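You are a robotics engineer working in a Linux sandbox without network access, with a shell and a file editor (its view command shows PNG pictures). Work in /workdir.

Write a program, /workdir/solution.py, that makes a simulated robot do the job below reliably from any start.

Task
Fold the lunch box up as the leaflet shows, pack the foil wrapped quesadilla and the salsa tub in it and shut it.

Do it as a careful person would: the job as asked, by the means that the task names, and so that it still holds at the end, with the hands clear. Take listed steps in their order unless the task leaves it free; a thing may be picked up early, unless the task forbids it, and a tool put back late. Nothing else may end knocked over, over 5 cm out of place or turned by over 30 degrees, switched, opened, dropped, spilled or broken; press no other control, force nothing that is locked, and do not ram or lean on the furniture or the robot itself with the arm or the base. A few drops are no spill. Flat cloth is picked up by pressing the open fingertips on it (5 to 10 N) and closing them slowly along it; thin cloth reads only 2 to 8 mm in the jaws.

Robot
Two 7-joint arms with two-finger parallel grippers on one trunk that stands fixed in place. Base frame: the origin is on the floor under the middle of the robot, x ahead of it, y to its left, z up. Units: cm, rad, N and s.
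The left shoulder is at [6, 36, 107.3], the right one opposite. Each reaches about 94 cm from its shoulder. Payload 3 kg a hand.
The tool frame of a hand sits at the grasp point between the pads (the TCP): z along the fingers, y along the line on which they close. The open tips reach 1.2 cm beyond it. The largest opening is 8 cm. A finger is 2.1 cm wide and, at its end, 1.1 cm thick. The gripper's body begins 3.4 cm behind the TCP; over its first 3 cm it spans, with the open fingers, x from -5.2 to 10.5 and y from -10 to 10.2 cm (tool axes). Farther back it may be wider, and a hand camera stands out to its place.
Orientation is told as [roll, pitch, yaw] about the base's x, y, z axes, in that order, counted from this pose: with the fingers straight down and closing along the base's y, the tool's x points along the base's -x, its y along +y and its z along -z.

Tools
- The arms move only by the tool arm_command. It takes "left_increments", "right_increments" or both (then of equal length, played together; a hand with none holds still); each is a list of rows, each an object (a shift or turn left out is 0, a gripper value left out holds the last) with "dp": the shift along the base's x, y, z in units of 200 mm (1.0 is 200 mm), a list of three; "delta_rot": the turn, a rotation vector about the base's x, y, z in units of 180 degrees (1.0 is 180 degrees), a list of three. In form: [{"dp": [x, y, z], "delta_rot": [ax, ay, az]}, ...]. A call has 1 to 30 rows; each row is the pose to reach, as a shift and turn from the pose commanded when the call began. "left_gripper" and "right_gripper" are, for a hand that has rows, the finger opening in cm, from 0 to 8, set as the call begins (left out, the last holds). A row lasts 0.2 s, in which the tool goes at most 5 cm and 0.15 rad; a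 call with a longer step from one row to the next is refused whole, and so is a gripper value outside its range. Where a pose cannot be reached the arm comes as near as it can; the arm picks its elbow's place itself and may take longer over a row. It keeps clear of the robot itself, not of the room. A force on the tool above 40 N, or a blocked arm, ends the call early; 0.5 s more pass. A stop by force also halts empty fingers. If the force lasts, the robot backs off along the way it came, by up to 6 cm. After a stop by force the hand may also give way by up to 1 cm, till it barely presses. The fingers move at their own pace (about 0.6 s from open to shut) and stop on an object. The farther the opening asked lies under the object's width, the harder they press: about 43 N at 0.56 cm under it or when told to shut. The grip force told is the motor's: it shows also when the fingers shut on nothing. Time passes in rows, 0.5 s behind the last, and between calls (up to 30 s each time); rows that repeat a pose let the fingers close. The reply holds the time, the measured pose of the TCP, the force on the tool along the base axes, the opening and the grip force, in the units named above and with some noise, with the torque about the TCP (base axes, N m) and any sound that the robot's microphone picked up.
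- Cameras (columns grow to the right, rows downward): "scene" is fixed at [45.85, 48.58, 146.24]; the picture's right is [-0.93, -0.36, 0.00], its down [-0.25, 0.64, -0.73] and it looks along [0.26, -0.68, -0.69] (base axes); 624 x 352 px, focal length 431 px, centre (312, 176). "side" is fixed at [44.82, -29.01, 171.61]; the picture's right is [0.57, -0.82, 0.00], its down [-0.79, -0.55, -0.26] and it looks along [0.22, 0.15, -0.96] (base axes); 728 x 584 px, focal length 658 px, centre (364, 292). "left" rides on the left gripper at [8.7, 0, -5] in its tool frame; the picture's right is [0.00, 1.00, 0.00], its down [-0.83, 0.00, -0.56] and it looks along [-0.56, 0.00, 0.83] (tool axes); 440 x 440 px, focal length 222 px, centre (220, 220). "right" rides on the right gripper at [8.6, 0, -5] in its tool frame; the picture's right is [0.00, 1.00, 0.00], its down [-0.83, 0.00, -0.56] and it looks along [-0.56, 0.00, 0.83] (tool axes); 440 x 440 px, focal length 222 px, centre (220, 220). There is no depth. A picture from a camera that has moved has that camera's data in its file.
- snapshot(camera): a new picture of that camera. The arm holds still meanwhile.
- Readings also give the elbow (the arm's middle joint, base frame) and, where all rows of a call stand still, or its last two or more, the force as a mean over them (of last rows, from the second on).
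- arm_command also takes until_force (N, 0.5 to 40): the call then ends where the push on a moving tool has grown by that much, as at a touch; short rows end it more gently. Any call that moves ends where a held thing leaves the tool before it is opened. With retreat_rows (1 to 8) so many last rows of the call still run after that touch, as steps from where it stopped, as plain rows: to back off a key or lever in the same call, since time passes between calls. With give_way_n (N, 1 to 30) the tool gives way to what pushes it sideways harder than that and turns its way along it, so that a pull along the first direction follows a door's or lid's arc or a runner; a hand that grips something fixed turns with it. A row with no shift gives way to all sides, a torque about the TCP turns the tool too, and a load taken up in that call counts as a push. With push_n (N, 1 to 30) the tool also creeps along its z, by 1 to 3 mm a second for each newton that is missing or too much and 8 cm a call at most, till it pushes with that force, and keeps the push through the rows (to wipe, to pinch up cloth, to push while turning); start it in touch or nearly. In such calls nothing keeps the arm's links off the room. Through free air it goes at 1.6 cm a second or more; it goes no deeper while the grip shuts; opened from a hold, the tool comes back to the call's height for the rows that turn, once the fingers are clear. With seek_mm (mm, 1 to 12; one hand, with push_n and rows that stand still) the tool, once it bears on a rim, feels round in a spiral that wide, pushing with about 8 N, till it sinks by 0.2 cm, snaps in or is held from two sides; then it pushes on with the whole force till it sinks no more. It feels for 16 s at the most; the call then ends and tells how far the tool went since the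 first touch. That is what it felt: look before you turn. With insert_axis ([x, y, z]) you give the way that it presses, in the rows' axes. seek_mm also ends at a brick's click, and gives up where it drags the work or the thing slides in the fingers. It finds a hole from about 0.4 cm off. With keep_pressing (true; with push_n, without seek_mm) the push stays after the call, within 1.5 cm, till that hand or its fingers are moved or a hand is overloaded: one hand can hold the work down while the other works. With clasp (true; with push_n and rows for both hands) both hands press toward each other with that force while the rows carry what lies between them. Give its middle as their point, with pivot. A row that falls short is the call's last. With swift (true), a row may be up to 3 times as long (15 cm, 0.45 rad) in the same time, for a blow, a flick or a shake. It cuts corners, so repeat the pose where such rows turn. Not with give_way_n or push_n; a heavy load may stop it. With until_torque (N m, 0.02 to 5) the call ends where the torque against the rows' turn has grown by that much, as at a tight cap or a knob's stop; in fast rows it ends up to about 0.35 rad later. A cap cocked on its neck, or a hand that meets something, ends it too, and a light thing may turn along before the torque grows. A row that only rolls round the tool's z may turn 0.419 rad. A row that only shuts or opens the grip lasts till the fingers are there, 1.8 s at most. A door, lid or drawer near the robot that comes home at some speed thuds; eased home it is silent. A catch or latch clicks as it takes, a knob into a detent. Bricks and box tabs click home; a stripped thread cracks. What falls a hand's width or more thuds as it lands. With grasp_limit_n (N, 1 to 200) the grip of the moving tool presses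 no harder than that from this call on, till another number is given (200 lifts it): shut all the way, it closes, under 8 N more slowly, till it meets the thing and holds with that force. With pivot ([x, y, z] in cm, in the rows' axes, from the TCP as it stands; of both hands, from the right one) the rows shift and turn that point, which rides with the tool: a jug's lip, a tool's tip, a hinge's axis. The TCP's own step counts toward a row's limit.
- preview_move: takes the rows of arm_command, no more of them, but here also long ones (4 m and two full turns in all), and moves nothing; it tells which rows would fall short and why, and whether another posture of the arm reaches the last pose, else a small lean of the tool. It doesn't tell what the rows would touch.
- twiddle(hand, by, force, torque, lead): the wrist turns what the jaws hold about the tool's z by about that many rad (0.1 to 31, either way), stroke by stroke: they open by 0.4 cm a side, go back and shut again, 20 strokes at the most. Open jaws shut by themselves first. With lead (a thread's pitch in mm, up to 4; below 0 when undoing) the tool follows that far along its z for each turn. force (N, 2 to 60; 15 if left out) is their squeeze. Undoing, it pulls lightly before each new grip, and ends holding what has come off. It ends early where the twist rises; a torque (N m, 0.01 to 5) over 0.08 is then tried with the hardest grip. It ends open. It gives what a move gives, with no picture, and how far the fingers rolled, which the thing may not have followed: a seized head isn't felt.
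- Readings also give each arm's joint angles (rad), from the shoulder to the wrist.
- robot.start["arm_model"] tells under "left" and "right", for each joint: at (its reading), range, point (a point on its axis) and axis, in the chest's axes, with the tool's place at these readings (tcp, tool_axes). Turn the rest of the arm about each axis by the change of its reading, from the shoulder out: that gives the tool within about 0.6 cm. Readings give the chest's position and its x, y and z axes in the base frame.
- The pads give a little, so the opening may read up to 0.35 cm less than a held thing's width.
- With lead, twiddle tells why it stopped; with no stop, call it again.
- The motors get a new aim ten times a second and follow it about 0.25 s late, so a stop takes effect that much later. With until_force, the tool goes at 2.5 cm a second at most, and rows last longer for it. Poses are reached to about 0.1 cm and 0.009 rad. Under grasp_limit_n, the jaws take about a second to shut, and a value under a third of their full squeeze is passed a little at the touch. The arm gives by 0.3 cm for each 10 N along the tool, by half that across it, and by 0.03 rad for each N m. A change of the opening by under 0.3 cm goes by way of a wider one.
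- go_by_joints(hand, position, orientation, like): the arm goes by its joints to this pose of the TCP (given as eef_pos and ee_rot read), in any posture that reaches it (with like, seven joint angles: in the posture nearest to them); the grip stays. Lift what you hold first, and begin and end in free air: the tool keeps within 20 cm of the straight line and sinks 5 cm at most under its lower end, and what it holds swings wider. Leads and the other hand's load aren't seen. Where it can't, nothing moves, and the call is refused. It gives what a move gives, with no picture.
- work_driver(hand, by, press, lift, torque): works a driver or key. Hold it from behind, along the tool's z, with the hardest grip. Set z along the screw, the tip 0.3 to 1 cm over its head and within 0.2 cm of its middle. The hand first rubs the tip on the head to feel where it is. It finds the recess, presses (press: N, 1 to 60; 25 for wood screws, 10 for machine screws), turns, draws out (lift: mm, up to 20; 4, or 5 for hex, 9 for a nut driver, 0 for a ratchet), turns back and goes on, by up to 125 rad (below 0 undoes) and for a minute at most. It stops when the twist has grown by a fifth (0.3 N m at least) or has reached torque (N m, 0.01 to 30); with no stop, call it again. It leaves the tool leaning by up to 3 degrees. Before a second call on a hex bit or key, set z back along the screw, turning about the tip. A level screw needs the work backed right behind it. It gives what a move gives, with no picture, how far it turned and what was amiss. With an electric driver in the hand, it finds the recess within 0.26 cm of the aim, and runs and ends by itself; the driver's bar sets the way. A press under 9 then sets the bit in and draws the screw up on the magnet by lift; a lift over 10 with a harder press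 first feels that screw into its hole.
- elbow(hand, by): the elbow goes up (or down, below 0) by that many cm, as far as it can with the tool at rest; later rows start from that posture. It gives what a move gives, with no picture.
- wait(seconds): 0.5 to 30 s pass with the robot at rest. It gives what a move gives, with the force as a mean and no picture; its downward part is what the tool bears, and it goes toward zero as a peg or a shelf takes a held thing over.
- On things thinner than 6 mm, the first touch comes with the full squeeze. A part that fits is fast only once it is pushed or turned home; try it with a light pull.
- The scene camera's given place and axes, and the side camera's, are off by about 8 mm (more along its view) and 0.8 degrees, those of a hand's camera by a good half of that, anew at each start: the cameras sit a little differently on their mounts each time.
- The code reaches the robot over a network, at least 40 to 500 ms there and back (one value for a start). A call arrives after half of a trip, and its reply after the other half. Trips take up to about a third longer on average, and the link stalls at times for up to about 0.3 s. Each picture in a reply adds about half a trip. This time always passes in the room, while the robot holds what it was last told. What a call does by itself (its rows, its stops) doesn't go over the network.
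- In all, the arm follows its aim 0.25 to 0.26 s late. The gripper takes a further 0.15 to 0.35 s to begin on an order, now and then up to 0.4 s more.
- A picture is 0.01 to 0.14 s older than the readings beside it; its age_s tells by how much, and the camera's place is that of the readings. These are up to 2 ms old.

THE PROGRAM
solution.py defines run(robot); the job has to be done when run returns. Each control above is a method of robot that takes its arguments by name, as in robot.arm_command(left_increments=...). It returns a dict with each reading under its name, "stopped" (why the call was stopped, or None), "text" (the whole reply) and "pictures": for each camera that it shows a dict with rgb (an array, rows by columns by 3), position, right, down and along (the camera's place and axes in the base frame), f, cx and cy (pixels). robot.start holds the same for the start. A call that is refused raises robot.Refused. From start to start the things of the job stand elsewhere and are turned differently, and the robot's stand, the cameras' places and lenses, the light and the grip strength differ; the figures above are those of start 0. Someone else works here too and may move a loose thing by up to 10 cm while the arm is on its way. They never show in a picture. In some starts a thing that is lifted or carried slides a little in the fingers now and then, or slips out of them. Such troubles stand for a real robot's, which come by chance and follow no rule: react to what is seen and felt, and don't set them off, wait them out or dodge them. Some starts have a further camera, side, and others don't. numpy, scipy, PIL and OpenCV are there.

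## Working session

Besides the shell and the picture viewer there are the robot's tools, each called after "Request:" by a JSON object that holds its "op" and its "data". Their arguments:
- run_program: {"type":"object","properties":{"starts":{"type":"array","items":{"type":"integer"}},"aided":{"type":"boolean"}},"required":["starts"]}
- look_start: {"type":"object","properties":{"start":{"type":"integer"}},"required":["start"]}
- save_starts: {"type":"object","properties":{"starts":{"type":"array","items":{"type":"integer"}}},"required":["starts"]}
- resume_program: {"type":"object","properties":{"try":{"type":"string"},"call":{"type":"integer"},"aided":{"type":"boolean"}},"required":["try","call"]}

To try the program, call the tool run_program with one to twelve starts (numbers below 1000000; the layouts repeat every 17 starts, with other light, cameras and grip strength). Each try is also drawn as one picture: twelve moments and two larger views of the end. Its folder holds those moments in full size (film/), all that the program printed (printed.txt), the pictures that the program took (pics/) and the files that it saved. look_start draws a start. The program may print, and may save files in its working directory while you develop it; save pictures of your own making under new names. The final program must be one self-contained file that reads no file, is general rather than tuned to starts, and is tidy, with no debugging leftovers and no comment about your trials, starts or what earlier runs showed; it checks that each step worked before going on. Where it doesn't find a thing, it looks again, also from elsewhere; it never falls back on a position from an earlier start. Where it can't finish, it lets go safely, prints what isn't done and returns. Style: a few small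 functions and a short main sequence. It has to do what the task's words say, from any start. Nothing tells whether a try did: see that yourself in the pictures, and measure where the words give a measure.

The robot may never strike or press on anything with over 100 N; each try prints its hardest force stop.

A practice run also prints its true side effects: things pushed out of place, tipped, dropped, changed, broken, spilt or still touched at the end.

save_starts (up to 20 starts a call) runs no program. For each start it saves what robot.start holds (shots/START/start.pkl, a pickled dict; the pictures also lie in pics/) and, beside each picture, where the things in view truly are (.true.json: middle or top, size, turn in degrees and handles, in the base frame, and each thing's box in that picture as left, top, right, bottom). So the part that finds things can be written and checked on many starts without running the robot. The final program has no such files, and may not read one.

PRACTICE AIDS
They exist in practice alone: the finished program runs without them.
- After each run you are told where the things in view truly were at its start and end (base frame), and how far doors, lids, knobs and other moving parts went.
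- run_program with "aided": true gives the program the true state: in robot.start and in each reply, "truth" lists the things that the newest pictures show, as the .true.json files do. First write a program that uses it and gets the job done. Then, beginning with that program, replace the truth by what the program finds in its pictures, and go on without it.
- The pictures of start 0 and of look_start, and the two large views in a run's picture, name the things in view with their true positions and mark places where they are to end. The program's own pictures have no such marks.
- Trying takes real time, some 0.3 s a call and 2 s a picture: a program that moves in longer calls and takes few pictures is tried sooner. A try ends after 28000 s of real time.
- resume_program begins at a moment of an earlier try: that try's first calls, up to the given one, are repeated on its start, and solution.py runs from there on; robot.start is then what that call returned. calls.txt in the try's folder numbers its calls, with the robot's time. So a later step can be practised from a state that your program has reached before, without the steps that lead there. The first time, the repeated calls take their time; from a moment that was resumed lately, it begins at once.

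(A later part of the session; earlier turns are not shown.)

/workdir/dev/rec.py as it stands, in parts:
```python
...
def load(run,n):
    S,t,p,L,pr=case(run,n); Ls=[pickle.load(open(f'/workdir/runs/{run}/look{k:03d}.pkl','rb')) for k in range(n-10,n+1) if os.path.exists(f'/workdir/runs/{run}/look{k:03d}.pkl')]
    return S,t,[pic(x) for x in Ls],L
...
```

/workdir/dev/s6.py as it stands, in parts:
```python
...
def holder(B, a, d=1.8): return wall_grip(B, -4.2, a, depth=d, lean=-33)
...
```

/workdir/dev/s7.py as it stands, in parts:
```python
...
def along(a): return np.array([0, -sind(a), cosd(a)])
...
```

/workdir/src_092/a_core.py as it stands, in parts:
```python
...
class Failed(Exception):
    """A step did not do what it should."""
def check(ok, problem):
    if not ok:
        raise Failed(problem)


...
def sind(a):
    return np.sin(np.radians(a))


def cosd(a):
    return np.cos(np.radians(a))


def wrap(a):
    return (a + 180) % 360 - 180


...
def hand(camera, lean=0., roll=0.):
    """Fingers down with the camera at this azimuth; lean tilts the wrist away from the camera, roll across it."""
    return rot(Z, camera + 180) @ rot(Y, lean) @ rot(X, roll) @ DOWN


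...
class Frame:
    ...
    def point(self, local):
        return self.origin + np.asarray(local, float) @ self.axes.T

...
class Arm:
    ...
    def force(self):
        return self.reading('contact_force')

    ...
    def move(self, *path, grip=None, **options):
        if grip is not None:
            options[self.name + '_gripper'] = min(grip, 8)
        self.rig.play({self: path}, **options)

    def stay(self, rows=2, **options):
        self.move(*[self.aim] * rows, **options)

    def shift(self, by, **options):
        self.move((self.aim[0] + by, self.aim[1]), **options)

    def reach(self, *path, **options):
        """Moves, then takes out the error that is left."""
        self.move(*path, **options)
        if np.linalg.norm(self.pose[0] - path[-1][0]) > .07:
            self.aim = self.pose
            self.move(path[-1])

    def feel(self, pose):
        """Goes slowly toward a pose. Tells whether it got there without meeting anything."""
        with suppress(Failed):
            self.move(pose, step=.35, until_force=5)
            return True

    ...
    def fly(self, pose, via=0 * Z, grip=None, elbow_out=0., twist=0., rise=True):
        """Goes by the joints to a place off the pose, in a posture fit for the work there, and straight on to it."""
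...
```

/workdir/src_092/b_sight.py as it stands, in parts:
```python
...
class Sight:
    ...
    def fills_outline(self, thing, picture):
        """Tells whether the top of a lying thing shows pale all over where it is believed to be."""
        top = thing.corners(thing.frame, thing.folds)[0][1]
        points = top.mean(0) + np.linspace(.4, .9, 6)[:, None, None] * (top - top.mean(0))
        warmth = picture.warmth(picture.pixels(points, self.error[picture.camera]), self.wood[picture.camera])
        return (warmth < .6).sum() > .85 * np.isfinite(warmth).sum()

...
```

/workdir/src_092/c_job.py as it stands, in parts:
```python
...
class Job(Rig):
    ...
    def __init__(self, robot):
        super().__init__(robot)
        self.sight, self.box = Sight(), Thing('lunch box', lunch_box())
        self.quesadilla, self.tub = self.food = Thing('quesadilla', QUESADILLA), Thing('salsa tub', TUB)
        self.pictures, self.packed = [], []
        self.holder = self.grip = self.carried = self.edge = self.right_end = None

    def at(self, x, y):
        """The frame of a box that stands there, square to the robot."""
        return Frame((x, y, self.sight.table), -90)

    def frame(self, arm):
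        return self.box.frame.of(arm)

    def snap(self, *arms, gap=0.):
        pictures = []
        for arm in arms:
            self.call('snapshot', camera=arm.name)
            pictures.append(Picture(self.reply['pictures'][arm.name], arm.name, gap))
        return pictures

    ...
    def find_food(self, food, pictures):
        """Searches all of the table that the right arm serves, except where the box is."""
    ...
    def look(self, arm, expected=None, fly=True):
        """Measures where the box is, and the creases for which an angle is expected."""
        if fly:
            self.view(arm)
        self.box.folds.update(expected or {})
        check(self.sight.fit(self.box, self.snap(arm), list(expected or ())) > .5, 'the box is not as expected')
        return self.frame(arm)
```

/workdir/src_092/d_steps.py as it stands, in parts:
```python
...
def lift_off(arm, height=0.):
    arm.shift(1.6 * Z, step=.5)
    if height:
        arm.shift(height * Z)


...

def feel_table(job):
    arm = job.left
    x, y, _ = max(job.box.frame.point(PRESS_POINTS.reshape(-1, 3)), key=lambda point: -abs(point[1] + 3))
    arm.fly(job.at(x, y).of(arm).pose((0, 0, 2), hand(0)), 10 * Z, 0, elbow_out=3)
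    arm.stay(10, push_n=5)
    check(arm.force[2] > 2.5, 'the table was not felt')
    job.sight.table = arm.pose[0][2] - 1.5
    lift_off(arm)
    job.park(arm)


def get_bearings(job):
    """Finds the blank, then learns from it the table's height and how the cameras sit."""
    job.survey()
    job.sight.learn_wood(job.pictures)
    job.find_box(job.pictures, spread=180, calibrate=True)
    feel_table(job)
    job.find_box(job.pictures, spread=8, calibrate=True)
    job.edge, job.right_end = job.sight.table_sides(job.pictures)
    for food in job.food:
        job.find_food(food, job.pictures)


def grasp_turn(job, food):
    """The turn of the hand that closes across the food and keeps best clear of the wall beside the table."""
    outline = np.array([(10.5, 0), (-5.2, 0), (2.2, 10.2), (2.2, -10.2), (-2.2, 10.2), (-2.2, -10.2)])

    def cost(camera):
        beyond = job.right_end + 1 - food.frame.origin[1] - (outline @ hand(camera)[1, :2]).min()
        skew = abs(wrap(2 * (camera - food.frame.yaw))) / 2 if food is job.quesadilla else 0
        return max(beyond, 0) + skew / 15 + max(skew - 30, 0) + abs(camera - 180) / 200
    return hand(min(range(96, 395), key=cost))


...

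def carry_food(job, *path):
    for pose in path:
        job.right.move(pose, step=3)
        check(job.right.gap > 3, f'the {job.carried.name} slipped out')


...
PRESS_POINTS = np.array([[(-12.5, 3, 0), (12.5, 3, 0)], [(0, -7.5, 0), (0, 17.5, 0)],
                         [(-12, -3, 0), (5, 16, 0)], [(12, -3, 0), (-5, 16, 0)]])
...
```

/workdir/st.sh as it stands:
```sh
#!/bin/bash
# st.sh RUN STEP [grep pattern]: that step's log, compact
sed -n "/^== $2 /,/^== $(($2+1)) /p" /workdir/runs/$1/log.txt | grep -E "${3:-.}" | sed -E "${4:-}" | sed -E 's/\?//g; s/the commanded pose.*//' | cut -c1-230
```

```bash
cd /workdir; for s in 1 4 5 6 7 8 9 10 11 15 16; do echo "# $s"; ./st.sh 092_start$s 8 'click_home:[234] ' 's/ (RBE|RFE|LBE|LFE|ROW|LID|BW)=[0-9?]*//g; s/ l\[[^|]* r\[/ r[/; s/@[^ ]*//' | head -5; done | cut -c1-130; for s in 1 4 6 7 9 10 16; do echo "# $s"; ./st.sh 092_start$s 10 'click_home:[234] ' 's/ (RBE|RFE|LBE|LFE|ROW|LID|BW|RIW|RWT|LOW|FW)=[0-9?]*//g; s/ r\[[^|]*\|/ |/; s/@[^ ]*//' | head -5; done | cut -c1-130
```

```text
# 1
[257] click_home:2 r[7.9 -0.6 2.3] F[-1.7 0.1 1.0] g1.44 | FW=92 RIW=104 RWT=70 
[258] click_home:3 r[8.0 -0.6 2.3] F[1.8 -0.4 0.5] g0.91 | FW=92 RIW=112 RWT=68 
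[259] click_home:4 r[7.9 -0.4 1.8] F[4.6 -7.9 29.9] g0.99 | FW=91 RIW=88 RWT=92  heard: click, click
# 4
[294] click_home:2 r[7.8 -0.5 2.3] F[-1.2 -0.4 0.4] g1.44 | FW=92 RIW=105 RWT=70 
[295] click_home:3 r[8.0 -0.5 2.3] F[-0.3 0.1 0.6] g0.89 | FW=92 RIW=111 RWT=69 
[296] click_home:4 r[8.0 -0.4 2.1] F[4.6 -6.1 28.0] g0.89 | FW=92 RIW=111 RWT=69 
[303] click_home:2 r[7.8 -0.4 2.3] F[-1.8 -0.2 0.1] g1.43 | FW=91 LLW=2 RIW=108 RWT=68 
[304] click_home:2 r[7.8 -0.3 2.3] F[-0.0 0.2 0.4] g1.44 | FW=91 LLW=2 RIW=108 RWT=66 
# 5
[246] click_home:2 r[8.0 -0.7 2.4] F[-1.7 -0.5 0.8] g1.47 | FW=92 RIW=105 RWT=71 
[247] click_home:2 r[8.0 -0.7 2.3] F[-1.5 -0.1 1.2] g1.47 | FW=92 RIW=105 RWT=70 
[248] click_home:3 r[8.0 -0.6 2.3] F[2.0 0.2 0.4] g0.92 | FW=92 RIW=111 RWT=69 
[249] click_home:4 r[8.0 -0.5 1.8] F[3.9 0.1 23.3] g0.96 | FW=92 RIW=109 RWT=71 
[256] click_home:2 r[7.9 -0.7 2.1] F[1.1 1.9 4.2] g1.35 | FW=92 RIW=107 RWT=70 
# 6
[258] click_home:2 r[8.0 -0.5 2.5] F[-1.6 -0.4 0.4] g1.40 | FW=91 LLW=2 RIW=107 RWT=69 
[259] click_home:2 r[7.9 -0.5 2.3] F[-0.4 -0.1 -0.4] g1.40 | FW=91 LLW=2 RIW=107 RWT=68 
[260] click_home:3 r[8.1 -0.5 2.3] F[0.6 0.7 0.0] g0.91 | FW=92 LLW=2 RIW=111 RWT=69 
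[261] click_home:4 r[8.0 -0.4 1.8] F[4.0 -7.8 29.3] g0.96 | FW=91 LLW=2 RIW=89 RWT=92  heard: click, click
# 7
[225] click_home:2 r[7.9 -0.6 2.3] F[-1.1 -0.7 0.4] g1.48 | FW=91 RIW=105 RWT=70 
[226] click_home:2 r[7.9 -0.5 2.3] F[-1.8 -0.5 -0.1] g1.48 | FW=91 RIW=106 RWT=70 
[227] click_home:3 r[8.0 -0.5 2.3] F[2.0 0.7 0.3] g0.93 | FW=91 RIW=111 RWT=69 
[228] click_home:4 r[8.0 -0.5 1.8] F[5.3 -5.6 26.2] g0.98 | FW=91 RIW=89 RWT=92  heard: click, click
# 8
[250] click_home:2 r[7.8 -0.6 2.4] F[-2.0 0.2 0.6] g1.41 | FW=92 LLW=2 RIW=105 RWT=69 
[251] click_home:2 r[7.9 -0.5 2.3] F[-1.6 0.0 -0.9] g1.41 | FW=92 LLW=2 RIW=106 RWT=69 
[252] click_home:3 r[8.0 -0.5 2.3] F[1.1 -0.0 -0.5] g0.92 | FW=92 LLW=2 RIW=111 RWT=68 
[253] click_home:4 r[8.0 -0.5 1.8] F[3.2 -6.7 27.4] g0.93 | FW=91 LLW=2 RIW=96 RWT=84  heard: click, click
# 9
[261] click_home:2 r[7.9 -0.7 2.5] F[-0.9 0.2 0.1] g1.38 | FW=91 RIW=106 RWT=69 
[262] click_home:2 r[7.9 -0.7 2.3] F[-1.3 -0.3 0.8] g1.38 | FW=91 RIW=107 RWT=69 
[263] click_home:3 r[8.0 -0.7 2.3] F[1.2 -1.2 -0.2] g0.93 | FW=91 LLW=2 RIW=112 RWT=68 
[264] click_home:4 r[8.0 -0.6 1.8] F[4.4 -8.6 27.5] g0.92 | FW=91 LLW=2 RIW=96 RWT=84  heard: click, click
# 10
[262] click_home:2 r[8.0 -0.4 2.3] F[-1.2 -0.2 0.4] g1.42 | FW=92 LLW=2 RIW=108 RWT=68 
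[263] click_home:2 r[8.1 -0.4 2.3] F[-0.8 -1.1 0.8] g1.43 | FW=92 LLW=2 RIW=109 RWT=68 
[264] click_home:3 r[8.1 -0.4 2.3] F[-0.1 -0.6 -0.2] g0.92 | FW=92 LLW=2 RIW=112 RWT=68 
[265] click_home:4 r[8.1 -0.4 1.8] F[3.3 -10.8 28.3] g0.98 | FW=92 RIW=108 RWT=71 
[272] click_home:2 r[7.9 -0.3 1.9] F[1.0 -3.8 21.5] g1.39 | FW=92 LLW=2 RIW=105 RWT=71 
# 11
[249] click_home:2 r[7.9 -0.4 2.4] F[-1.0 0.5 0.8] g1.41 | FW=92 LLW=2 RIW=106 RWT=69 
[250] click_home:2 r[7.8 -0.6 2.3] F[-1.1 -0.4 0.1] g1.42 | FW=92 LLW=2 RIW=105 RWT=69 
[251] click_home:3 r[8.0 -0.5 2.3] F[1.6 -1.3 0.0] g0.93 | FW=92 LLW=2 RIW=111 RWT=69 
[252] click_home:4 r[7.9 -0.4 1.8] F[3.7 5.5 26.6] g0.97 | FW=92 RIW=108 RWT=71 
[259] click_home:2 r[7.9 -0.4 1.9] F[-2.4 2.6 22.1] g1.45 | FW=90 LLW=2 RIW=105 RWT=70 
# 15
[260] click_home:2 r[7.8 -0.5 2.3] F[-1.2 0.5 0.5] g1.43 | FW=91 LLW=2 RIW=107 RWT=67 
[261] click_home:2 r[7.8 -0.6 2.4] F[-1.8 -0.7 0.0] g1.40 | FW=91 LLW=2 RIW=109 RWT=65 
[262] click_home:3 r[8.0 -0.6 2.4] F[0.6 -0.2 -0.1] g0.93 | FW=92 LLW=2 RIW=112 RWT=67 
[263] click_home:4 r[8.0 -0.4 1.8] F[5.4 -7.9 31.2] g0.94 | FW=91 LLW=2 RIW=89 RWT=92  heard: click, click
# 16
[329] click_home:2 r[7.9 -0.7 2.3] F[-1.3 0.3 1.5] g1.43 | FW=91 RIW=107 RWT=68 
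[330] click_home:2 r[8.0 -0.5 2.4] F[-0.4 -0.7 -0.2] g1.43 | FW=91 RIW=109 RWT=68 
[331] click_home:3 r[8.0 -0.5 2.4] F[0.4 -0.2 -0.1] g0.93 | FW=91 RIW=112 RWT=68 
[332] click_home:4 r[8.0 -0.5 1.8] F[4.6 -7.3 29.2] g0.96 | FW=91 RIW=89 RWT=92  heard: click, click
# 1
[322] click_home:2 l[7.6 -0.7 3.1] F[2.3 -5.5 15.2] g1.71 | LIW=86 LWT=79 
[323] click_home:2 l[7.6 -0.6 2.9] F[2.1 -6.3 27.4] g1.80 | LIW=87 LWT=79 
[324] click_home:3 l[8.0 -0.6 2.1] F[-0.2 -0.6 9.0] g0.92 | LIW=98 LWT=83  heard: click, click
[325] click_home:4 l[8.0 -0.5 1.9] F[4.3 -7.0 28.6] g0.92 | LIW=94 LWT=87 
# 4
[369] click_home:2 l[7.5 -0.6 3.2] F[3.8 -5.0 16.4] g1.85 | LIW=81 LWT=83 
[370] click_home:2 l[7.5 -0.6 3.1] F[3.2 -7.8 28.9] g1.89 | LIW=82 LWT=82 
[371] click_home:3 l[7.6 -0.6 3.0] F[7.1 -10.1 29.7] g1.66 | LIW=90 LWT=77 
[372] click_home:4 l[7.6 -0.6 3.0] F[6.6 -9.1 27.2] g1.63 | LIW=92 LWT=76 
[376] click_home:2 l[8.0 -0.9 2.3] F[-0.6 -0.5 0.2] g1.36 | LIW=102 LWT=78 
# 6
[324] click_home:2 l[7.7 -0.7 3.0] F[2.2 -1.1 11.0] g1.56 | LIW=94 LWT=75 
[325] click_home:2 l[7.7 -0.7 2.8] F[-0.8 -1.3 19.8] g1.62 | LIW=95 LWT=75 
[326] click_home:3 l[8.1 -0.5 2.7] F[-0.7 -1.1 17.4] g0.90 | LIW=110 LWT=70 
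[327] click_home:4 l[8.0 -0.5 2.7] F[3.5 -4.7 27.4] g0.90 | LIW=107 LWT=73 
[331] click_home:2 l[7.9 -0.8 2.4] F[0.1 -0.5 0.4] g1.39 | LIW=103 LWT=76 
# 7
[291] click_home:2 l[7.7 -0.6 3.1] F[3.8 -2.5 13.1] g1.61 | LIW=93 LWT=76 
[292] click_home:2 l[7.6 -0.5 2.7] F[2.0 -1.0 17.9] g1.68 | LIW=93 LWT=76 
[293] click_home:3 l[8.0 -0.6 2.5] F[1.2 -0.4 14.0] g0.91 | LIW=100 LWT=80  heard: click, click
[294] click_home:4 l[8.0 -0.6 1.8] F[1.6 -0.8 26.3] g0.91 | LIW=95 LWT=86 
# 9
[327] click_home:2 l[7.7 -0.8 3.1] F[3.3 -2.3 13.1] g1.54 | LIW=95 LWT=74 
[328] click_home:2 l[7.7 -0.7 2.8] F[2.7 -2.9 22.2] g1.63 | LIW=95 LWT=74 
[329] click_home:3 l[8.0 -0.7 2.7] F[1.9 -1.5 21.9] g0.86 | LIW=108 LWT=72 
[330] click_home:4 l[8.0 -0.7 2.6] F[3.7 -5.2 29.6] g0.87 | LIW=101 LWT=79 
# 10
[358] click_home:2 l[7.6 -0.5 3.1] F[3.7 -2.7 15.0] g1.63 | LIW=91 LWT=77 
[359] click_home:2 l[7.6 -0.5 3.0] F[4.1 -5.5 27.2] g1.70 | LIW=91 LWT=77 
[360] click_home:3 l[8.0 -0.4 2.7] F[3.3 -3.5 21.8] g0.93 | LIW=98 LWT=82  heard: click, click
[361] click_home:4 l[8.0 -0.4 2.0] F[2.8 -3.0 27.5] g0.92 | LIW=96 LWT=84 
# 16
[395] click_home:2 l[7.7 -0.6 3.0] F[3.0 -0.5 10.4] g1.58 | LIW=95 LWT=75 
[396] click_home:2 l[7.7 -0.6 2.8] F[1.6 -1.5 18.9] g1.60 | LIW=95 LWT=74 
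[397] click_home:3 l[8.0 -0.6 2.7] F[0.5 1.3 16.2] g0.88 | LIW=109 LWT=71 
[398] click_home:4 l[8.0 -0.7 1.9] F[4.7 -3.6 27.8] g0.94 | LIW=93 LWT=88  heard: click, click
```

```bash
cd /workdir; ./st.sh 092_start12 0 'feel|FIT'; ./st.sh 092_start16 0 'feel|FIT' | head -12; for s in 1 4 5 6 7 8 9 10 11 15; do ./st.sh 092_start$s 0 'feel_table:4'; done; cat shots/12/pics/000_scene.true.json | python3 -c "
import json,sys
d=json.load(sys.stdin); d=d.get('things',d) if isinstance(d,dict) else d
for t in d:
    if 'now' not in t: print({k:v for k,v in t.items() if k in ('name','centre','size','yaw','foot_top_z')})"; ls runs/092_start12/film
```

```text
   FIT get_bearings:4 lunch box q=0.98 err [ 0.01 -0.12  0.  ] -0.2 prior [ 0.05 -0.08]
[16] feel_table:3 l[8.8 -4.3 29.2] F[0.1 -0.3 0.0] g0.02 |  @48.9,-0.8,-123
[17] feel_table:3 l[4.9 15.9 13.2] F[0.0 0.8 -0.5] g0.02 |  @48.9,-0.8,-123
[18] feel_table:3 l[4.9 16.0 3.2] F[-1.3 0.4 0.2] g0.02 |  @48.9,-0.8,-123
[19] feel_table:4 l[4.9 16.0 2.6] F[-1.3 -1.9 4.9] g0.02 |  @48.9,-0.8,-123
[20] feel_table:7 l[5.0 15.9 4.1] F[-0.4 0.7 -0.1] g0.02 |  @48.9,-0.8,-123
[21] feel_table:8 l[4.7 16.0 25.4] F[0.1 -0.3 0.1] g0.02 |  @48.9,-0.8,-123
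[22] feel_table:8 l[13.3 -5.0 25.3] F[-0.5 -0.4 0.6] g0.02 |  @48.9,-0.8,-123
   FIT get_bearings:6 lunch box q=0.98 err [ 0.01 -0.12  1.1 ] -0.3 prior [ 0.27 -0.42]
   FIT get_bearings:9 quesadilla q=0.96 err [0.06 0.04 1.1 ] -1.1 prior [-0.31  0.05]
   FIT get_bearings:9 salsa tub q=0.96 err [-0.03 -0.07  1.1 ] 61.2 prior [ 0.03 -0.36]
   FIT get_bearings:4 lunch box q=0.98 err [-0.03  0.06  0.  ] 0.3 prior [0.29 0.28]
[15] feel_table:3 l[13.2 -3.3 29.2] F[0.5 0.4 -1.0] g0.00 |  @43.2,-2.8,-134
[16] feel_table:3 l[-0.0 -7.4 13.2] F[-0.4 0.9 -0.8] g0.00 |  @43.2,-2.8,-134
[17] feel_table:3 l[-0.0 -7.6 3.2] F[-0.7 -0.3 -0.5] g0.00 r[14.1 23.0 29.2] F[-0.1 -0.6 -0.6] g7.99 |  @43.2,-2.8,-134
[18] feel_table:4 l[-0.2 -7.6 1.5] F[0.7 -0.3 2.3] g0.00 |  @43.3,-2.8,-134
   FIT get_bearings:4 lunch box q=0.98 err [0.03 0.05 0.  ] 0.0 prior [-0.14  0.14]
[43] feel_table:3 l[13.1 -3.5 29.2] F[-0.2 0.5 -0.1] g0.00 |  @43.4,-2.8,-134
[44] feel_table:3 l[0.0 -7.4 13.2] F[0.9 -0.1 0.3] g0.00 |  @43.4,-2.8,-134
[45] feel_table:3 l[-0.1 -7.7 3.2] F[-1.2 0.0 -0.1] g0.00 |  @43.4,-2.8,-134
[46] feel_table:4 l[-0.0 -7.6 1.5] F[1.3 0.7 2.4] g0.00 |  @43.4,-2.8,-134
   FIT get_bearings:4 lunch box q=0.98 err [0.02 0.08 0.  ] -0.1 prior [-0.07  0.07]
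[71] feel_table:3 l[13.0 -3.5 29.3] F[0.2 0.4 -0.1] g0.00 |  @43.5,-2.8,-134
[20] feel_table:4 l[12.5 3.0 1.5] F[0.4 -2.3 5.7] g0.00 |  @59.2,-9.9,-133
[19] feel_table:4 l[12.6 2.9 1.5] F[1.2 -2.0 6.0] g0.00 |  @53.4,-12.3,-101
[18] feel_table:4 l[5.1 16.1 1.5] F[-0.2 -0.5 4.5] g0.01 |  @50.2,-5.8,-100
[18] feel_table:4 l[0.1 -7.6 1.5] F[0.4 -0.6 4.4] g0.00 |  @42.9,-1.3,-84
[19] feel_table:4 l[12.5 2.9 1.5] F[1.9 -0.9 7.0] g0.00 |  @38.1,-20.1,-79
[18] feel_table:4 l[12.1 -3.2 1.5] F[-0.0 -1.9 4.6] g0.02 |  @50.5,-14.7,-134
[19] feel_table:4 l[-12.8 2.8 1.5] F[-0.3 -1.1 6.6] g0.00 |  @46.2,-4.6,165
[19] feel_table:4 l[-0.3 17.5 1.5] F[0.5 -0.2 5.8] g0.00 |  @53.8,-22.3,-13
[19] feel_table:4 l[0.1 -7.6 1.5] F[0.4 -1.8 5.9] g0.00 |  @54.4,-9.3,-123
[18] feel_table:4 l[5.0 16.1 1.5] F[2.4 2.6 7.7] g0.01 |  @61.4,-16.3,15
{'name': 'lunch box', 'centre': [48.9, -0.8, 74.1], 'size': [16.6, 10.5, 0.3], 'yaw': -123.0, 'foot_top_z': [74.0, 74.3]}
{'name': 'foil wrapped quesadilla', 'centre': [49.1, -41.9, 74.8], 'size': [8.8, 4.7, 1.7], 'yaw': 27.0, 'foot_top_z': [74.0, 75.7]}
{'name': 'lunch box inside', 'size': [12.2, 7.8], 'yaw': -123.0}
{'name': 'salsa tub', 'centre': [51.5, -23.0, 75.0], 'size': [4.2, 4.2, 2.0], 'yaw': -61.0, 'foot_top_z': [74.0, 76.0]}
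{'name': 'lunch box leaflet', 'centre': [81.3, -2.9, 87.3], 'size': [42.0, 19.3, 26.5], 'yaw': -76.0, 'foot_top_z': [74.0, 100.5]}
00_0s.png
01_27s.png
02_54s.png
03_78s.png
04_110s.png
05_142s.png
06_173s.png
07_215s.png
08_276s.png
09_344s.png
10_427s.png
11_515s.png
```

```bash
cd /workdir; cat > /tmp/a.py <<'E'
import json,glob,numpy as np
ends={1:-53,2:-53,4:-53,6:-53,9:-53,10:-53,12:-53,3:-58,5:-58,7:-58,16:-58,8:-63,11:-63,13:-63,15:-63}
edges={0:40,1:40,2:30,3:35,4:40,5:40,6:30,7:25,8:30,9:30,10:35,11:40,12:30,13:40,14:25,15:40,16:25}
for s in range(17):
    T={}
    for f in glob.glob(f'/workdir/shots/{s}/pics/*.true.json'):
        d=json.load(open(f)); d=d.get('things',d) if isinstance(d,dict) else d
        T.update({t['name']:t for t in d})
    o=f"{s:2d} edge {edges[s]} end {ends.get(s)}"
    for k in ('lunch box','foil wrapped quesadilla','salsa tub','lunch box leaflet'):
        t=T.get(k); o+=f" | {k[:4]} {t['centre'][:2]} {t['yaw']:.0f}" if t else f' | {k[:4]} ?'
    print(o, [k for k in T if not k.startswith(('lunch','foil','salsa'))] if s<1 else '')
E
python3 /tmp/a.py; ./st.sh 092_start10 12 . 's/\|.*//' | head -14; ./st.sh 092_start8 13 . 's/\|.*//' | head -14
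```

```text
 0 edge 40 end None | lunc [60.2, -11.8] -30 | foil [49.3, -31.8] 155 | sals [67.8, -35.3] -77 | lunc ? ['white lid', 'green lid']
 1 edge 40 end -53 | lunc [59.1, -9.8] -133 | foil [65.5, -37.3] 148 | sals [50.9, -36.2] 120 | lunc ? 
 2 edge 30 end -53 | lunc [47.2, -6.7] -146 | foil [38.5, -27.4] -10 | sals [52.3, -42.9] 6 | lunc ? 
 3 edge 35 end -58 | lunc [56.2, -9.9] -32 | foil [47.5, -27.1] -76 | sals [55.1, -38.1] 59 | lunc ? 
 4 edge 40 end -53 | lunc [53.4, -12.3] -100 | foil [69.6, -37.6] 62 | sals [60.9, -30.7] -96 | lunc ? 
 5 edge 40 end -58 | lunc [50.2, -5.8] -100 | foil [52.9, -38.5] -56 | sals [71.7, -26.1] -157 | lunc ? 
 6 edge 30 end -53 | lunc [42.9, -1.3] -84 | foil [42.5, -31.4] 116 | sals [51.9, -25.3] -7 | lunc ? 
 7 edge 25 end -58 | lunc [38.1, -20.1] -79 | foil [51.6, -40.3] -141 | sals [36.2, -51.5] -162 | lunc [75.2, -2.0] -74 
 8 edge 30 end -63 | lunc [50.5, -14.7] -134 | foil [42.0, -39.7] 109 | sals [47.0, -58.0] -121 | lunc ? 
 9 edge 30 end -53 | lunc [46.2, -4.6] 165 | foil [49.2, -40.2] -174 | sals [39.8, -37.4] 174 | lunc [82.4, -6.4] -85 
10 edge 35 end -53 | lunc [53.8, -22.2] -13 | foil [48.8, -44.0] -19 | sals [38.9, -34.1] 96 | lunc ? 
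11 edge 40 end -63 | lunc [54.4, -9.3] -123 | foil [51.4, -39.3] -102 | sals [49.0, -55.0] -123 | lunc ? 
12 edge 30 end -53 | lunc [48.9, -0.8] -123 | foil [49.1, -41.9] 27 | sals [51.5, -23.0] -61 | lunc [81.3, -2.9] -76 
13 edge 40 end -63 | lunc [65.9, -20.0] 32 | foil [51.9, -44.6] -39 | sals [60.6, -43.4] -2 | lunc ? 
14 edge 25 end None | lunc [46.8, -7.0] -74 | foil [40.9, -37.6] -6 | sals [51.3, -33.1] -116 | lunc ? 
15 edge 40 end -63 | lunc [61.4, -16.3] 15 | foil [46.3, -39.7] 166 | sals [57.3, -42.5] 18 | lunc ? 
16 edge 25 end -58 | lunc [43.2, -2.8] -134 | foil [43.6, -36.3] 92 | sals [51.1, -50.4] -33 | lunc [78.6, -10.5] -92 
== 12 pack t 773.5
[383] pack:2 l[8.5 -5.5 24.2] F[-0.4 0.3 0.0] g2.49 
[384] pack:2 l[17.6 2.3 24.2] F[-0.0 0.9 -0.2] g2.49 r[15.2 2.0 24.2] F[0.1 0.4 0.1] g2.48 
[385] pick:12 l[17.7 2.3 24.2] F[-0.4 -0.0 -0.3] g2.49 r[15.1 2.0 24.2] F[-0.6 -0.5 0.1] g7.42 
[386] pick:12 r[38.6 0.3 14.0] F[-6.4 3.5 -1.4] g7.42 
[387] pick:12 r[38.6 0.4 12.9] F[-2.1 -1.5 0.3] g7.42 
   STOP stopped in row 1 (right hand): the force on the tool passed its limit at 40 N (the readings are from after the stop); the commande 
   FAILED check:2 stopped in row 1 (right hand): the force on the tool passed its limit at 40 N (the readings are from after the stop); 
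[388] clear_hands:7 l[17.7 2.3 24.2] F[0.4 1.3 0.8] g5.47 r[38.6 0.4 12.9] F[-2.2 0.1 -1.4] g7.42 
[389] clear_hands:8 l[17.7 2.3 25.2] F[-0.0 0.2 -0.7] g5.47 r[38.6 0.4 12.9] F[-2.1 0.4 -1.3] g7.42 
[390] clear_hands:9 l[17.7 2.2 31.2] F[0.2 0.1 -0.6] g5.47 
[391] clear_hands:10 r[38.6 0.5 12.9] F[-2.5 -2.0 -1.0] g7.42 
[392] clear_hands:7 r[38.6 0.5 12.9] F[-1.2 1.2 0.3] g8.04 
[393] clear_hands:8 r[38.6 0.4 13.9] F[-2.1 0.7 -1.0] g8.04 
== 13 pack t 724.0
[414] pack:2 
[415] pick:12 r[21.9 -2.8 14.0] F[-0.2 -0.4 -0.1] g5.04 
[416] pick:12 r[21.9 -2.8 14.0] F[0.1 0.5 -0.2] g7.46 
[417] pick:12 r[52.6 -0.9 13.9] F[-17.8 9.3 -5.3] g7.46 
[418] pick:12 l[17.5 2.2 24.2] F[-0.1 -0.2 -0.3] g2.46 r[52.9 -1.0 13.3] F[-2.9 -1.3 2.1] g7.46 
   STOP stopped in row 1 (right hand): the force on the tool passed its limit at 40 N (the readings are from after the stop); the commande 
   FAILED check:2 stopped in row 1 (right hand): the force on the tool passed its limit at 40 N (the readings are from after the stop); 
[419] clear_hands:7 l[17.5 2.2 24.2] F[0.3 0.2 0.3] g5.44 r[52.9 -1.0 13.3] F[-2.5 0.0 1.5] g7.46 
[420] clear_hands:8 l[17.5 2.3 25.2] F[-0.4 0.6 -0.6] g5.44 r[52.9 -1.0 13.3] F[-1.8 1.6 -0.7] g7.46 
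[421] clear_hands:9 l[17.7 2.2 31.3] F[0.4 0.2 -0.5] g5.44 r[52.9 -1.0 13.3] F[-2.3 0.2 1.8] g7.46 
[422] clear_hands:10 
[423] clear_hands:7 r[52.8 -1.0 13.3] F[-1.8 0.5 -0.2] g7.99 
[424] clear_hands:8 r[52.8 -1.0 14.4] F[-0.8 -0.4 0.2] g7.99 
```

```bash
cd /workdir; sed -n 1,40p dev/model.py | cut -c1-260; cat dev/m2.py | cut -c1-240; cat src/x1.py src/x2.py
```

```text
import numpy as np, cv2, itertools
from scipy.spatial import ConvexHull
from scipy.spatial.transform import Rotation as Rot
np.set_printoptions(precision=2, suppress=True, linewidth=200)
DOWN = np.diag([-1., 1., -1.]); X, Y, Z = np.eye(3)
def rot(axis, deg):
    a = np.asarray(axis, float); return Rot.from_rotvec(a/np.linalg.norm(a)*np.radians(deg)).as_matrix()
def hand(cam, lean=0., roll=0.): return rot(Z, cam+180) @ rot(Y, lean) @ rot(X, roll) @ DOWN
class Hull:
    def __init__(s, name, P, raw=None):
        s.name = name
        if raw: s.V, s.E, s.S, s.edges = raw; return
        P = np.asarray(P, float); h = ConvexHull(P); s.V = P
        s.E = np.unique(h.equations.round(5), axis=0)
        ed = {}
        for t, eq in zip(h.simplices, h.equations):
            for a, b in itertools.combinations(sorted(t), 2): ed.setdefault((a, b), []).append(eq[:3])
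        s.edges = [k for k, n in ed.items() if n[0] @ n[1] < 0.9999]
        s.S = np.vstack([np.linspace(P[a], P[b], int(np.linalg.norm(P[a]-P[b])/0.25)+2) for a, b in s.edges])
    def at(s, p, R):
        n = s.E[:, :3] @ R.T
        return Hull(s.name, None, (s.V @ R.T+p, np.c_[n, s.E[:, 3]-n @ p], s.S @ R.T+p, s.edges))
    def sd(s, P): return (P @ s.E[:, :3].T+s.E[:, 3]).max(1)
def dist(a, b):
    if (np.maximum(a.V.min(0)-b.V.max(0), b.V.min(0)-a.V.max(0))).max() > 4: return 4.
    return min(a.sd(b.S).min(), b.sd(a.S).min())
def cub(x, y, z): return list(itertools.product(x, y, z))
def cyl(r, z0, z1, n=12): return [(r*np.cos(a), r*np.sin(a), z) for a in np.arange(n)*2*np.pi/n for z in (z0, z1)]
FING = [Hull('f+' if k > 0 else 'f-', cub((-1., 1.), (0, k*1.1), (1.2,))+cub((-1.05, 1.05), (0, k*2.5), (-2.2, -3.4))) for k in (1, -1)]
cam = np.array(cub((-1.3, 1.3), (-1.4, 1.4), (-2.8, 0))) @ rot(Y, -34).T+[8.7, 0, -5]
BODY = [Hull('body', cub((-2, 2), (-9.6, 9.6), (-3.4,))+cub((-2.2, 2.2), (-10.2, 10.2), (-4.5, -10.9))+cub((-3.1, 3.1), (-2, 2), (-9.5, -11))),
        Hull('bbox', cub((-5.2, -2.8), (-1.8, 1.8), (-4.3, -8.2))), Hull('cam', cam),
        Hull('stalk', cub((3,), (-.5, .5), (-9, -10))+cub((9,), (-.5, .5), (-6.7, -7.7))), Hull('l7', cyl(4.5, -11, -27))]
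def hand_hulls(p, R, gap=0):
    return [FING[0].at(p+R[:, 1]*gap/2, R), FING[1].at(p-R[:, 1]*gap/2, R)]+[h.at(p, R) for h in BODY]
def at_tip(q, R, T=(0, 0, 1.2), gap=0): return hand_hulls(np.asarray(q, float)-R @ np.asarray(T, float), R, gap)
def slab(name, poly): return Hull(name, [(u, v, w) for u, v in poly for w in (0, .3)])
def rect(u0, u1, v0, v1): return [(u0, v0), (u1, v0), (u1, v1), (u0, v1)]
HZ = 0.15
PAN = {'floor': (None, None, None, rect(-8.2, 8.2, -5.15, 5.15)),
"""mock run of src/: usage m2.py START [first step] [last step]"""
import sys, os, time; sys.path.insert(0,'/workdir/dev')
import mock as MK, model as MD, common
os.makedirs('/tmp/mk',exist_ok=True); os.chdir('/tmp/mk')
exec(''.join(open('/workdir/src/'+f).read() for f in ('a_core.py','b_sight.py','c_job.py','d_steps.py')))
np.set_printoptions(precision=1, suppress=True, linewidth=200)
EDGES=[40,40,30,35,40,40,30,25,30,30,35,40,30,40,25,40,25]
AB={'front':'FW','back':'BW','lid':'LID','tuck':'TF',**{f'{s} {a}':s[0].upper()+b for s in('left','right') for a,b in (('side','OW'),('rim','WT'),('inner','IW'),('front ear','FE'),('back ear','BE'),('wing','LW'))}}
def check(ok, problem):
    if not ok and ('short' in str(problem)): print('   CHECK', problem)
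def where():
    f = sys._getframe(1); out=[]
    while f:
        n=f.f_code.co_qualname
        if f.f_code.co_filename=='<string>' and not n.startswith(('Rig.','Arm.')) and '<' not in n and n not in('attempt','run'): out.append(f'{f.f_code.co_name}:{f.f_lineno-f.f_code.co_firstlineno}')
        f=f.f_back
    return '<'.join(out[:2])
REPORT={}; VERB=os.environ.get('V')
Arm.gap=property(lambda a: 4.3 if a.side>0 and (a.rig.carried or 'pick' in where()) else max(.25,float(a.reading('finger_gap'))))
def setup(st, hulls=True):
    global m, job, T, RIGHT, ST
    ST=st
    m=MK.Mock(st); T=common.truth(st); RIGHT={26.2:-53,21.2:-58,16.2:-63}.get(T.get('white lid',{}).get('centre',[0,26.2])[1],-53)
    RIGHT={7:-58,8:-63,11:-63,16:-58}.get(st%17,RIGHT); job=Job(m); REPORT.clear(); m.check(); Y0=m.worst['elbow']
    tf=lambda n: Frame([*T[n]['centre'][:2],74.],T[n]['yaw'])
    def find_box(p, *a, **k):
        if job.box.frame is None: job.box.frame=tf('lunch box')
    def find_food(food,p):
        if food.frame is None: food.frame=tf('salsa tub' if 'tub' in food.name else 'foil wrapped quesadilla')
    job.find_box, job.find_food = find_box, find_food
    S=job.sight; S.fit=lambda *a,**k:1; S.fills_outline=lambda *a:True; S.learn_wood=lambda p:0; S.table_sides=lambda p:(EDGES[st%17],RIGHT)
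    S.map=lambda *a: np.float32((S.xs[:,None]>EDGES[st%17])&(S.xs[:,None]<EDGES[st%17]+34)&(S.ys>RIGHT))
    class FixedTable(type(S)):
        table=property(lambda s:74.,lambda s,v:None)
    S.__class__=FixedTable
    call=job.call
    def logged(control, **a):
        global W, CTRL
        W=where(); CTRL=control; m.reset(); r=call(control, **a); w=m.worst; R=REPORT.setdefault(W,{})
        for k,v,bad in (('arms',w['arms'],w['arms'][0]<3.8),('ymin',(w['elbow'],),w['elbow']<RIGHT+.5 and not ('survey' in W and w['elbow']>Y0-1) and not (m.cmd['right'][0][1]-12.1<w['elbow'])),('lim',w['lim'],w['lim'][0]<.1),('j6',(w.get('
            if bad: R[k]=min(R.get(k,v),v)
        job.ncalls=getattr(job,'ncalls',0)+1
        if VERB and m.hook and control!='snapshot':
            print('      ',W,control[:2],*[f'{h[0]} {m.cmd[h][0]} q{m.q[h]}' for h in m.q if h+'_increments' in a or a.get('hand')==h], w['arms'][0], w['elbow'])
        return r
    job.call=logged
    type(job).clicks=property(lambda s:2,lambda s,v:None)
    def hook(s):
        if not job.box.frame or not hulls: return
        B=job.box.frame; R=REPORT.setdefault(W,{}); H={}
        for h in s.q:
            p,r=s.cmd[h]; H[h]=MD.hand_hulls(B.local(p), B.axes.T@r, s.gap[h])
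        def put(d,pre):
            for k,v in d.items(): R[pre+k]=min(R.get(pre+k,9),round(v,1))
        put(MD.clear(H['left'],H['right'],.6),'LR ')
        key=tuple(job.box.folds.values())
        if hook.key!=key: hook.key=key; hook.card=MD.card(**{AB[k]:v for k,v in job.box.folds.items() if k in AB})
        for h in H:
            if np.linalg.norm(s.cmd[h][0]-hook.last.get(h,0))<.05: continue
            hook.last[h]=s.cmd[h][0]
            put(MD.clear(H[h] if CTRL=='go_by_joints' else H[h][2:],hook.card,1.5 if CTRL=='go_by_joints' else .2),h[0]+('J ' if CTRL=='go_by_joints' else ' '))
            if s.cmd[h][0][0]>job.edge+3 if job.edge else 0: put(MD.low(H[h][2:],.4),h[0]+' low ')
    hook.key=None; hook.last={}; m.hook=hook
    return job
def steps(job):
    src=open('/workdir/src/d_steps.py').read(); i=src.index('    steps = ['); j=src.index('    for number')
    ns={**globals(),'job':job}; exec('if 1:\n'+src[i:j],ns); return ns['steps']
def show():
    for w,R in REPORT.items():
        if R: print('   ',ST,w,' '.join(f"{k}={' '.join(map(str,v)) if isinstance(v,tuple) else v};" for k,v in R.items()))
    REPORT.clear()
if __name__=='__main__':
    first,last=[int(a) for a in sys.argv[2:4]] or (0,99)
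    for st in map(int,sys.argv[1].split(',')):
        job=setup(st); hk=m.hook
        for i,(f,*a) in enumerate(steps(job)):
            if i>last: break
            m.hook=hk if i>=first else None; n,t=getattr(job,'ncalls',0),m.t; f(job,*a)
            if i>=first and job.ncalls>n: print(st,i,f.__name__,job.ncalls-n,'calls',round(m.t-t),'s'); show()
            REPORT.clear()
        print('right end',RIGHT,'total',job.ncalls,round(m.t))
def run(robot):
    rig = Rig(robot); L, R = rig.arms; W = Frame((50, -10, 74), -90)
    view = lambda arm, a: W.of(arm).pose((19, 0, 28), hand(a))
    for arm in rig.arms: arm.fly(view(arm, 270))
    for a in (200, 270, 360, 450):
        rig.play({arm: [view(arm, a)] for arm in rig.arms})
        for arm in rig.arms: rig.call('snapshot', camera=arm.name)
    rig.play({L: [view(L, 300)], R: [W.pose((28, -6, 30), hand(360))]})
    for newtons in (9, 6, 12):
        B = truebox(); c = B.point((0, 4, 0)); turn = np.clip(wrap(-90-B.yaw), -100, 100); goal = np.array([56, -8, 74.])
        if abs(turn) < 25: turn = 60
        P = lambda f, w: (c+(goal-c)*f+Z*(w+1.2), hand(125+turn*(f-.5)))
        try:
            L.fly(P(0, 4), 8, 8); L.move(P(0, .7), step=2); L.stay(6, push_n=newtons); w = L.aim[0][2]-75.2
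            L.move(*[P(f, w) for f in np.linspace(0, 1, 8)[1:]], step=1, turn=.06)
        except Failed: pass
        say('asked', turn, goal-c, 'got', wrap(truebox().yaw-B.yaw), truebox().point((0, 4, 0))-c)
        L.shift(Z, step=.3); L.shift(Z*10)
def run(robot):
    job = Job(robot); job.box.frame = Frame((53.65, -9.55, 74), -91.2); job.box.folds.update(back=66, front=82); arm = job.right
    path = [on_ear(job, arm, 'back', a, BACK_EAR_PAD, 7) for a in (-18, -10, 0, 10, 20)]
    for c in ('side', 'right', 'left'): robot.snapshot(camera=c)
    try:
        for p in path[1:]:
            arm.move(p, step=1.5); say(job.reply['text'][:0], arm.reading('joint angles'), arm.reading('elbow'), arm.reading('wrist_torque'))
    except Failed as e: say(job.reply['text'])
    for c in ('side', 'right', 'left'): robot.snapshot(camera=c)
```

```bash
cd /workdir; cat > /tmp/a.py <<'E'
exec(open('/workdir/dev/v.py').read())
ims=[]
for run,ns in (('092_start5',(359,379,388)),('092_start6',(368,389,398)),('092_start16',(433,454,463))):
    row=[]
    for n in ns:
        L=pickle.load(open(f'/workdir/runs/{run}/look{n}.pkl','rb')); im=L['picture']['rgb']; h=im.shape[0]
        row.append(cv2.resize(im[int(.1*h):int(.7*h),int(.2*h):int(.8*h)],(400,400),interpolation=cv2.INTER_CUBIC))
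    ims.append(np.hstack(row))
Image.fromarray(np.vstack(ims)).save('/tmp/o.png')
E
python3 /tmp/a.py
```

```text
(no output)
```

View /tmp/o.png

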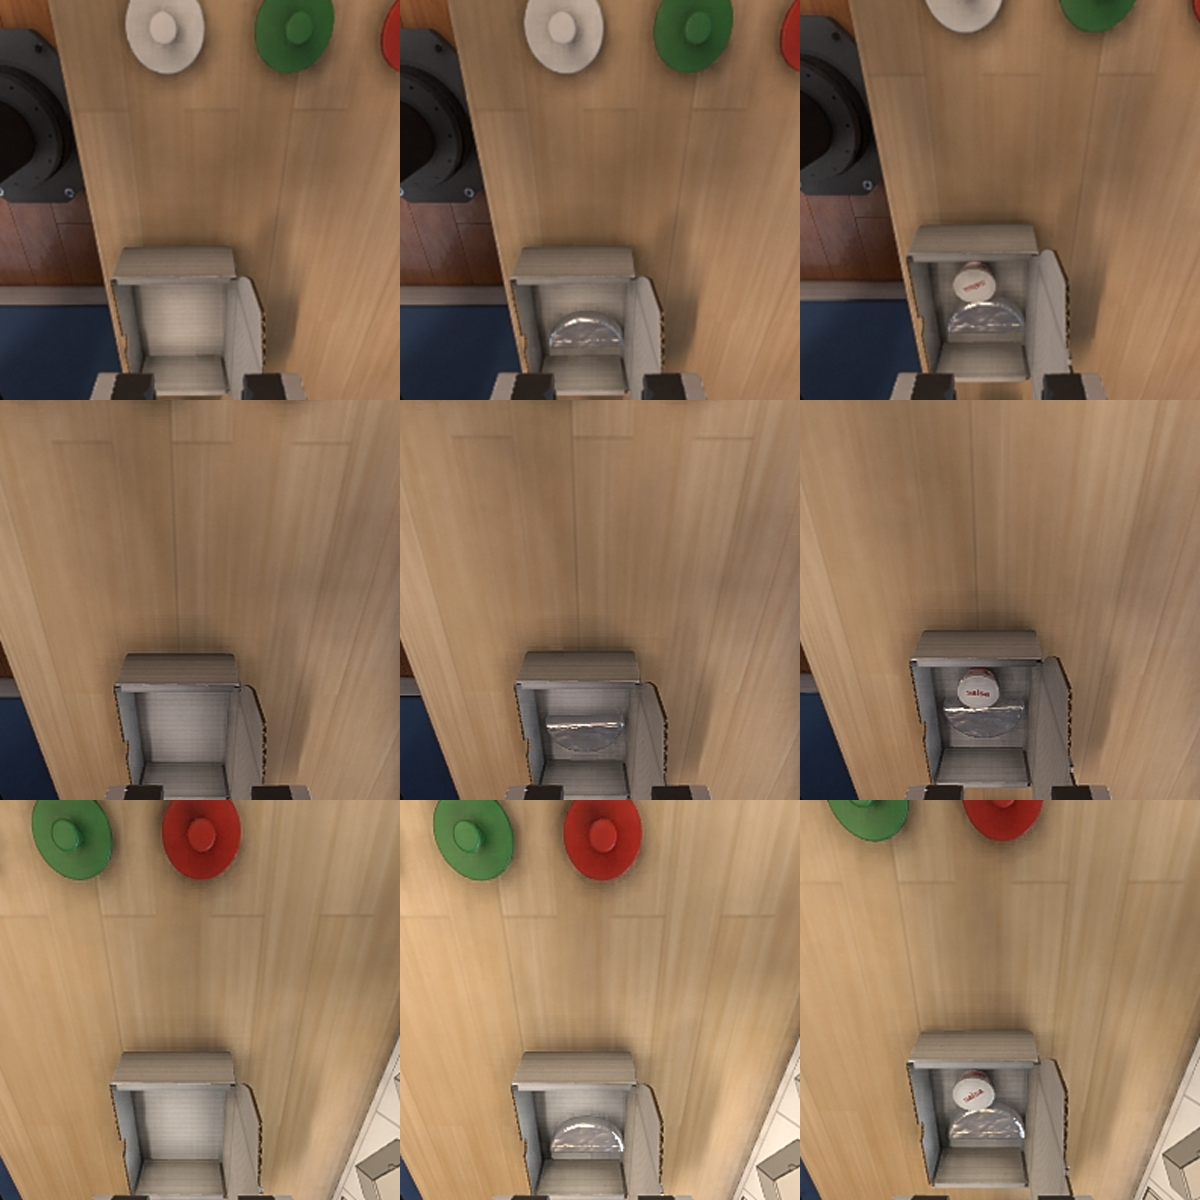

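```bash
cd /workdir
python3 - <<'E'
import re
def sub(path, old, new, count=1):
    s=open(path).read(); assert s.count(old)>=1, (path, old); open(path,'w').write(s.replace(old,new,count))
A,B,C,D=[f'/workdir/src/{n}.py' for n in ('a_core','b_sight','c_job','d_steps')]
sub(A,'''    def feel(self, pose):
        """Goes slowly toward a pose. Tells whether it got there without meeting anything."""
        with suppress(Failed):
            self.move(pose, step=.35, until_force=5)
''','''    def feel(self, *path):
        """Goes slowly along a path. Tells whether it got to the end without meeting anything."""
        with suppress(Failed):
            self.move(*path, step=.35, until_force=5)
''')
sub(C,'''        self.holder = self.grip = self.carried = self.edge = self.right_end = None
''','''        self.holder = self.grip = self.carried = self.edge = self.right_end = None

    def call(self, control, **arguments):
        stopped = super().call(control, **arguments)
        if self.holder and (self.holder.gap < .12 or f'{self.holder.name} hand): the held thing left' in (stopped or '')):
            self.holder = self.grip = None
            raise Failed('the box slipped out')
        return stopped
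''')
s=open(D).read()
i=s.index('def feel_table(job):'); j=s.index('def get_bearings')
s=s[:i]+'''def feel_table(job):
    arm = job.right
    x, y, _ = min(job.box.frame.point(PRESS_POINTS.reshape(-1, 3)), key=lambda point: np.hypot(point[0] - 48, point[1] + 10))
    arm.fly(job.at(x, y).pose((0, 0, 2), hand(0)), 10 * Z, 0)
    arm.stay(15, push_n=6)
    check(arm.force[2] > 2, 'the table was not felt')
    height = arm.pose[0][2] - 1.5
    lift_off(arm)
    job.look(arm)
    job.sight.table = height


'''+s[j:]
i=s.index('def grasp_turn(job, food):'); j=s.index('def carry_food')
s=s[:i]+'''HAND_CORNERS = np.array([(10.5, 0, -3.4), (10.5, 0, -9), (-5.2, 0, -3.4), *product((-2.2, 2.2), (-10.2, 10.2), [-3.4]),
                         *[(7 * cosd(a), 7 * sind(a), -25) for a in range(0, 360, 30)]])


def grasp_turn(job, food):
    """The hand's camera and lean for closing across the food clear of the wall beside the table, if there is room."""
    def cost(turn):
        camera, lean = turn
        skew = abs(wrap(2 * (camera - food.frame.yaw))) / 2 if food is job.quesadilla else 0
        clear = food.frame.origin[1] + (HAND_CORNERS @ hand(*turn)[1]).min() > job.right_end
        return skew / 15 + abs(camera - 180) / 200 - lean / 10 if clear and skew < 20 else np.inf
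    best = min(product(range(96, 277, 2), (0, -10)), key=cost)
    return best if cost(best) < np.inf else None


def slide(arm, start, end, turn):
    """Shut fingertips come down on a thing's top and pull it along."""
    arm.fly((start + 2.2 * Z, turn), 8 * Z, 0)
    arm.stay(12, push_n=3, insert_axis=[0, 0, -1])
    arm.shift((end - start) * [1, 1, 0], step=.4, push_n=3, insert_axis=[0, 0, -1])
    lift_off(arm, 6)


def pick(job, food):
    """Takes the food by its upper part, so that the hand need not go deep into the box. Returns the hand's lean."""
    arm, off_middle = job.right, .7 if food is job.quesadilla else 0

    def pose(height, turn):
        return food.frame.point((0, 0, height)) + off_middle * turn[:, 0], turn

    def still_there():
        return job.sight.fills_outline(food, *job.snap(arm, gap=arm.gap))
    for _ in range(7):
        before, turn = food.frame.origin, hand(*grasp_turn(job, food) or (96, -10))
        arm.fly(pose(11, turn), (0, max(job.right_end + 12 - before[1], 0), 3), 7.4)
        job.find_food(food, job.snap(arm))
        if np.linalg.norm(food.frame.origin - before) > 2.5:
            continue
        grasp, top = grasp_turn(job, food), food.frame.point((0, 0, food.height))
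        if not grasp:
            slide(arm, top, np.r_[top[0], job.right_end + 13, top[2]], hand(96, -10))
            job.find_food(food, job.snap(arm))
            continue
        arm.reach(pose(9, hand(*grasp)), pose(4, hand(*grasp)), step=3)
        if arm.feel(pose(food.height + .25, hand(*grasp))) and still_there():
            arm.stay(3, grip=0, grasp_limit_n=15)
            if 3.5 < arm.gap < 5.2:
                job.carried = food
                arm.shift(3 * Z, step=2)
                return grasp[1]
            arm.stay(grip=7.4)
    raise Failed(f'the {food.name} is not in the fingers')


'''+s[j:]
open(D,'w').write(s)
E
sed -n '/^def carry_food/,/^def set_aside/p' src/d_steps.py | head -5
```

```text
def carry_food(job, *path):
    for pose in path:
        job.right.move(pose, step=3)
        check(job.right.gap > 3, f'the {job.carried.name} slipped out')
```

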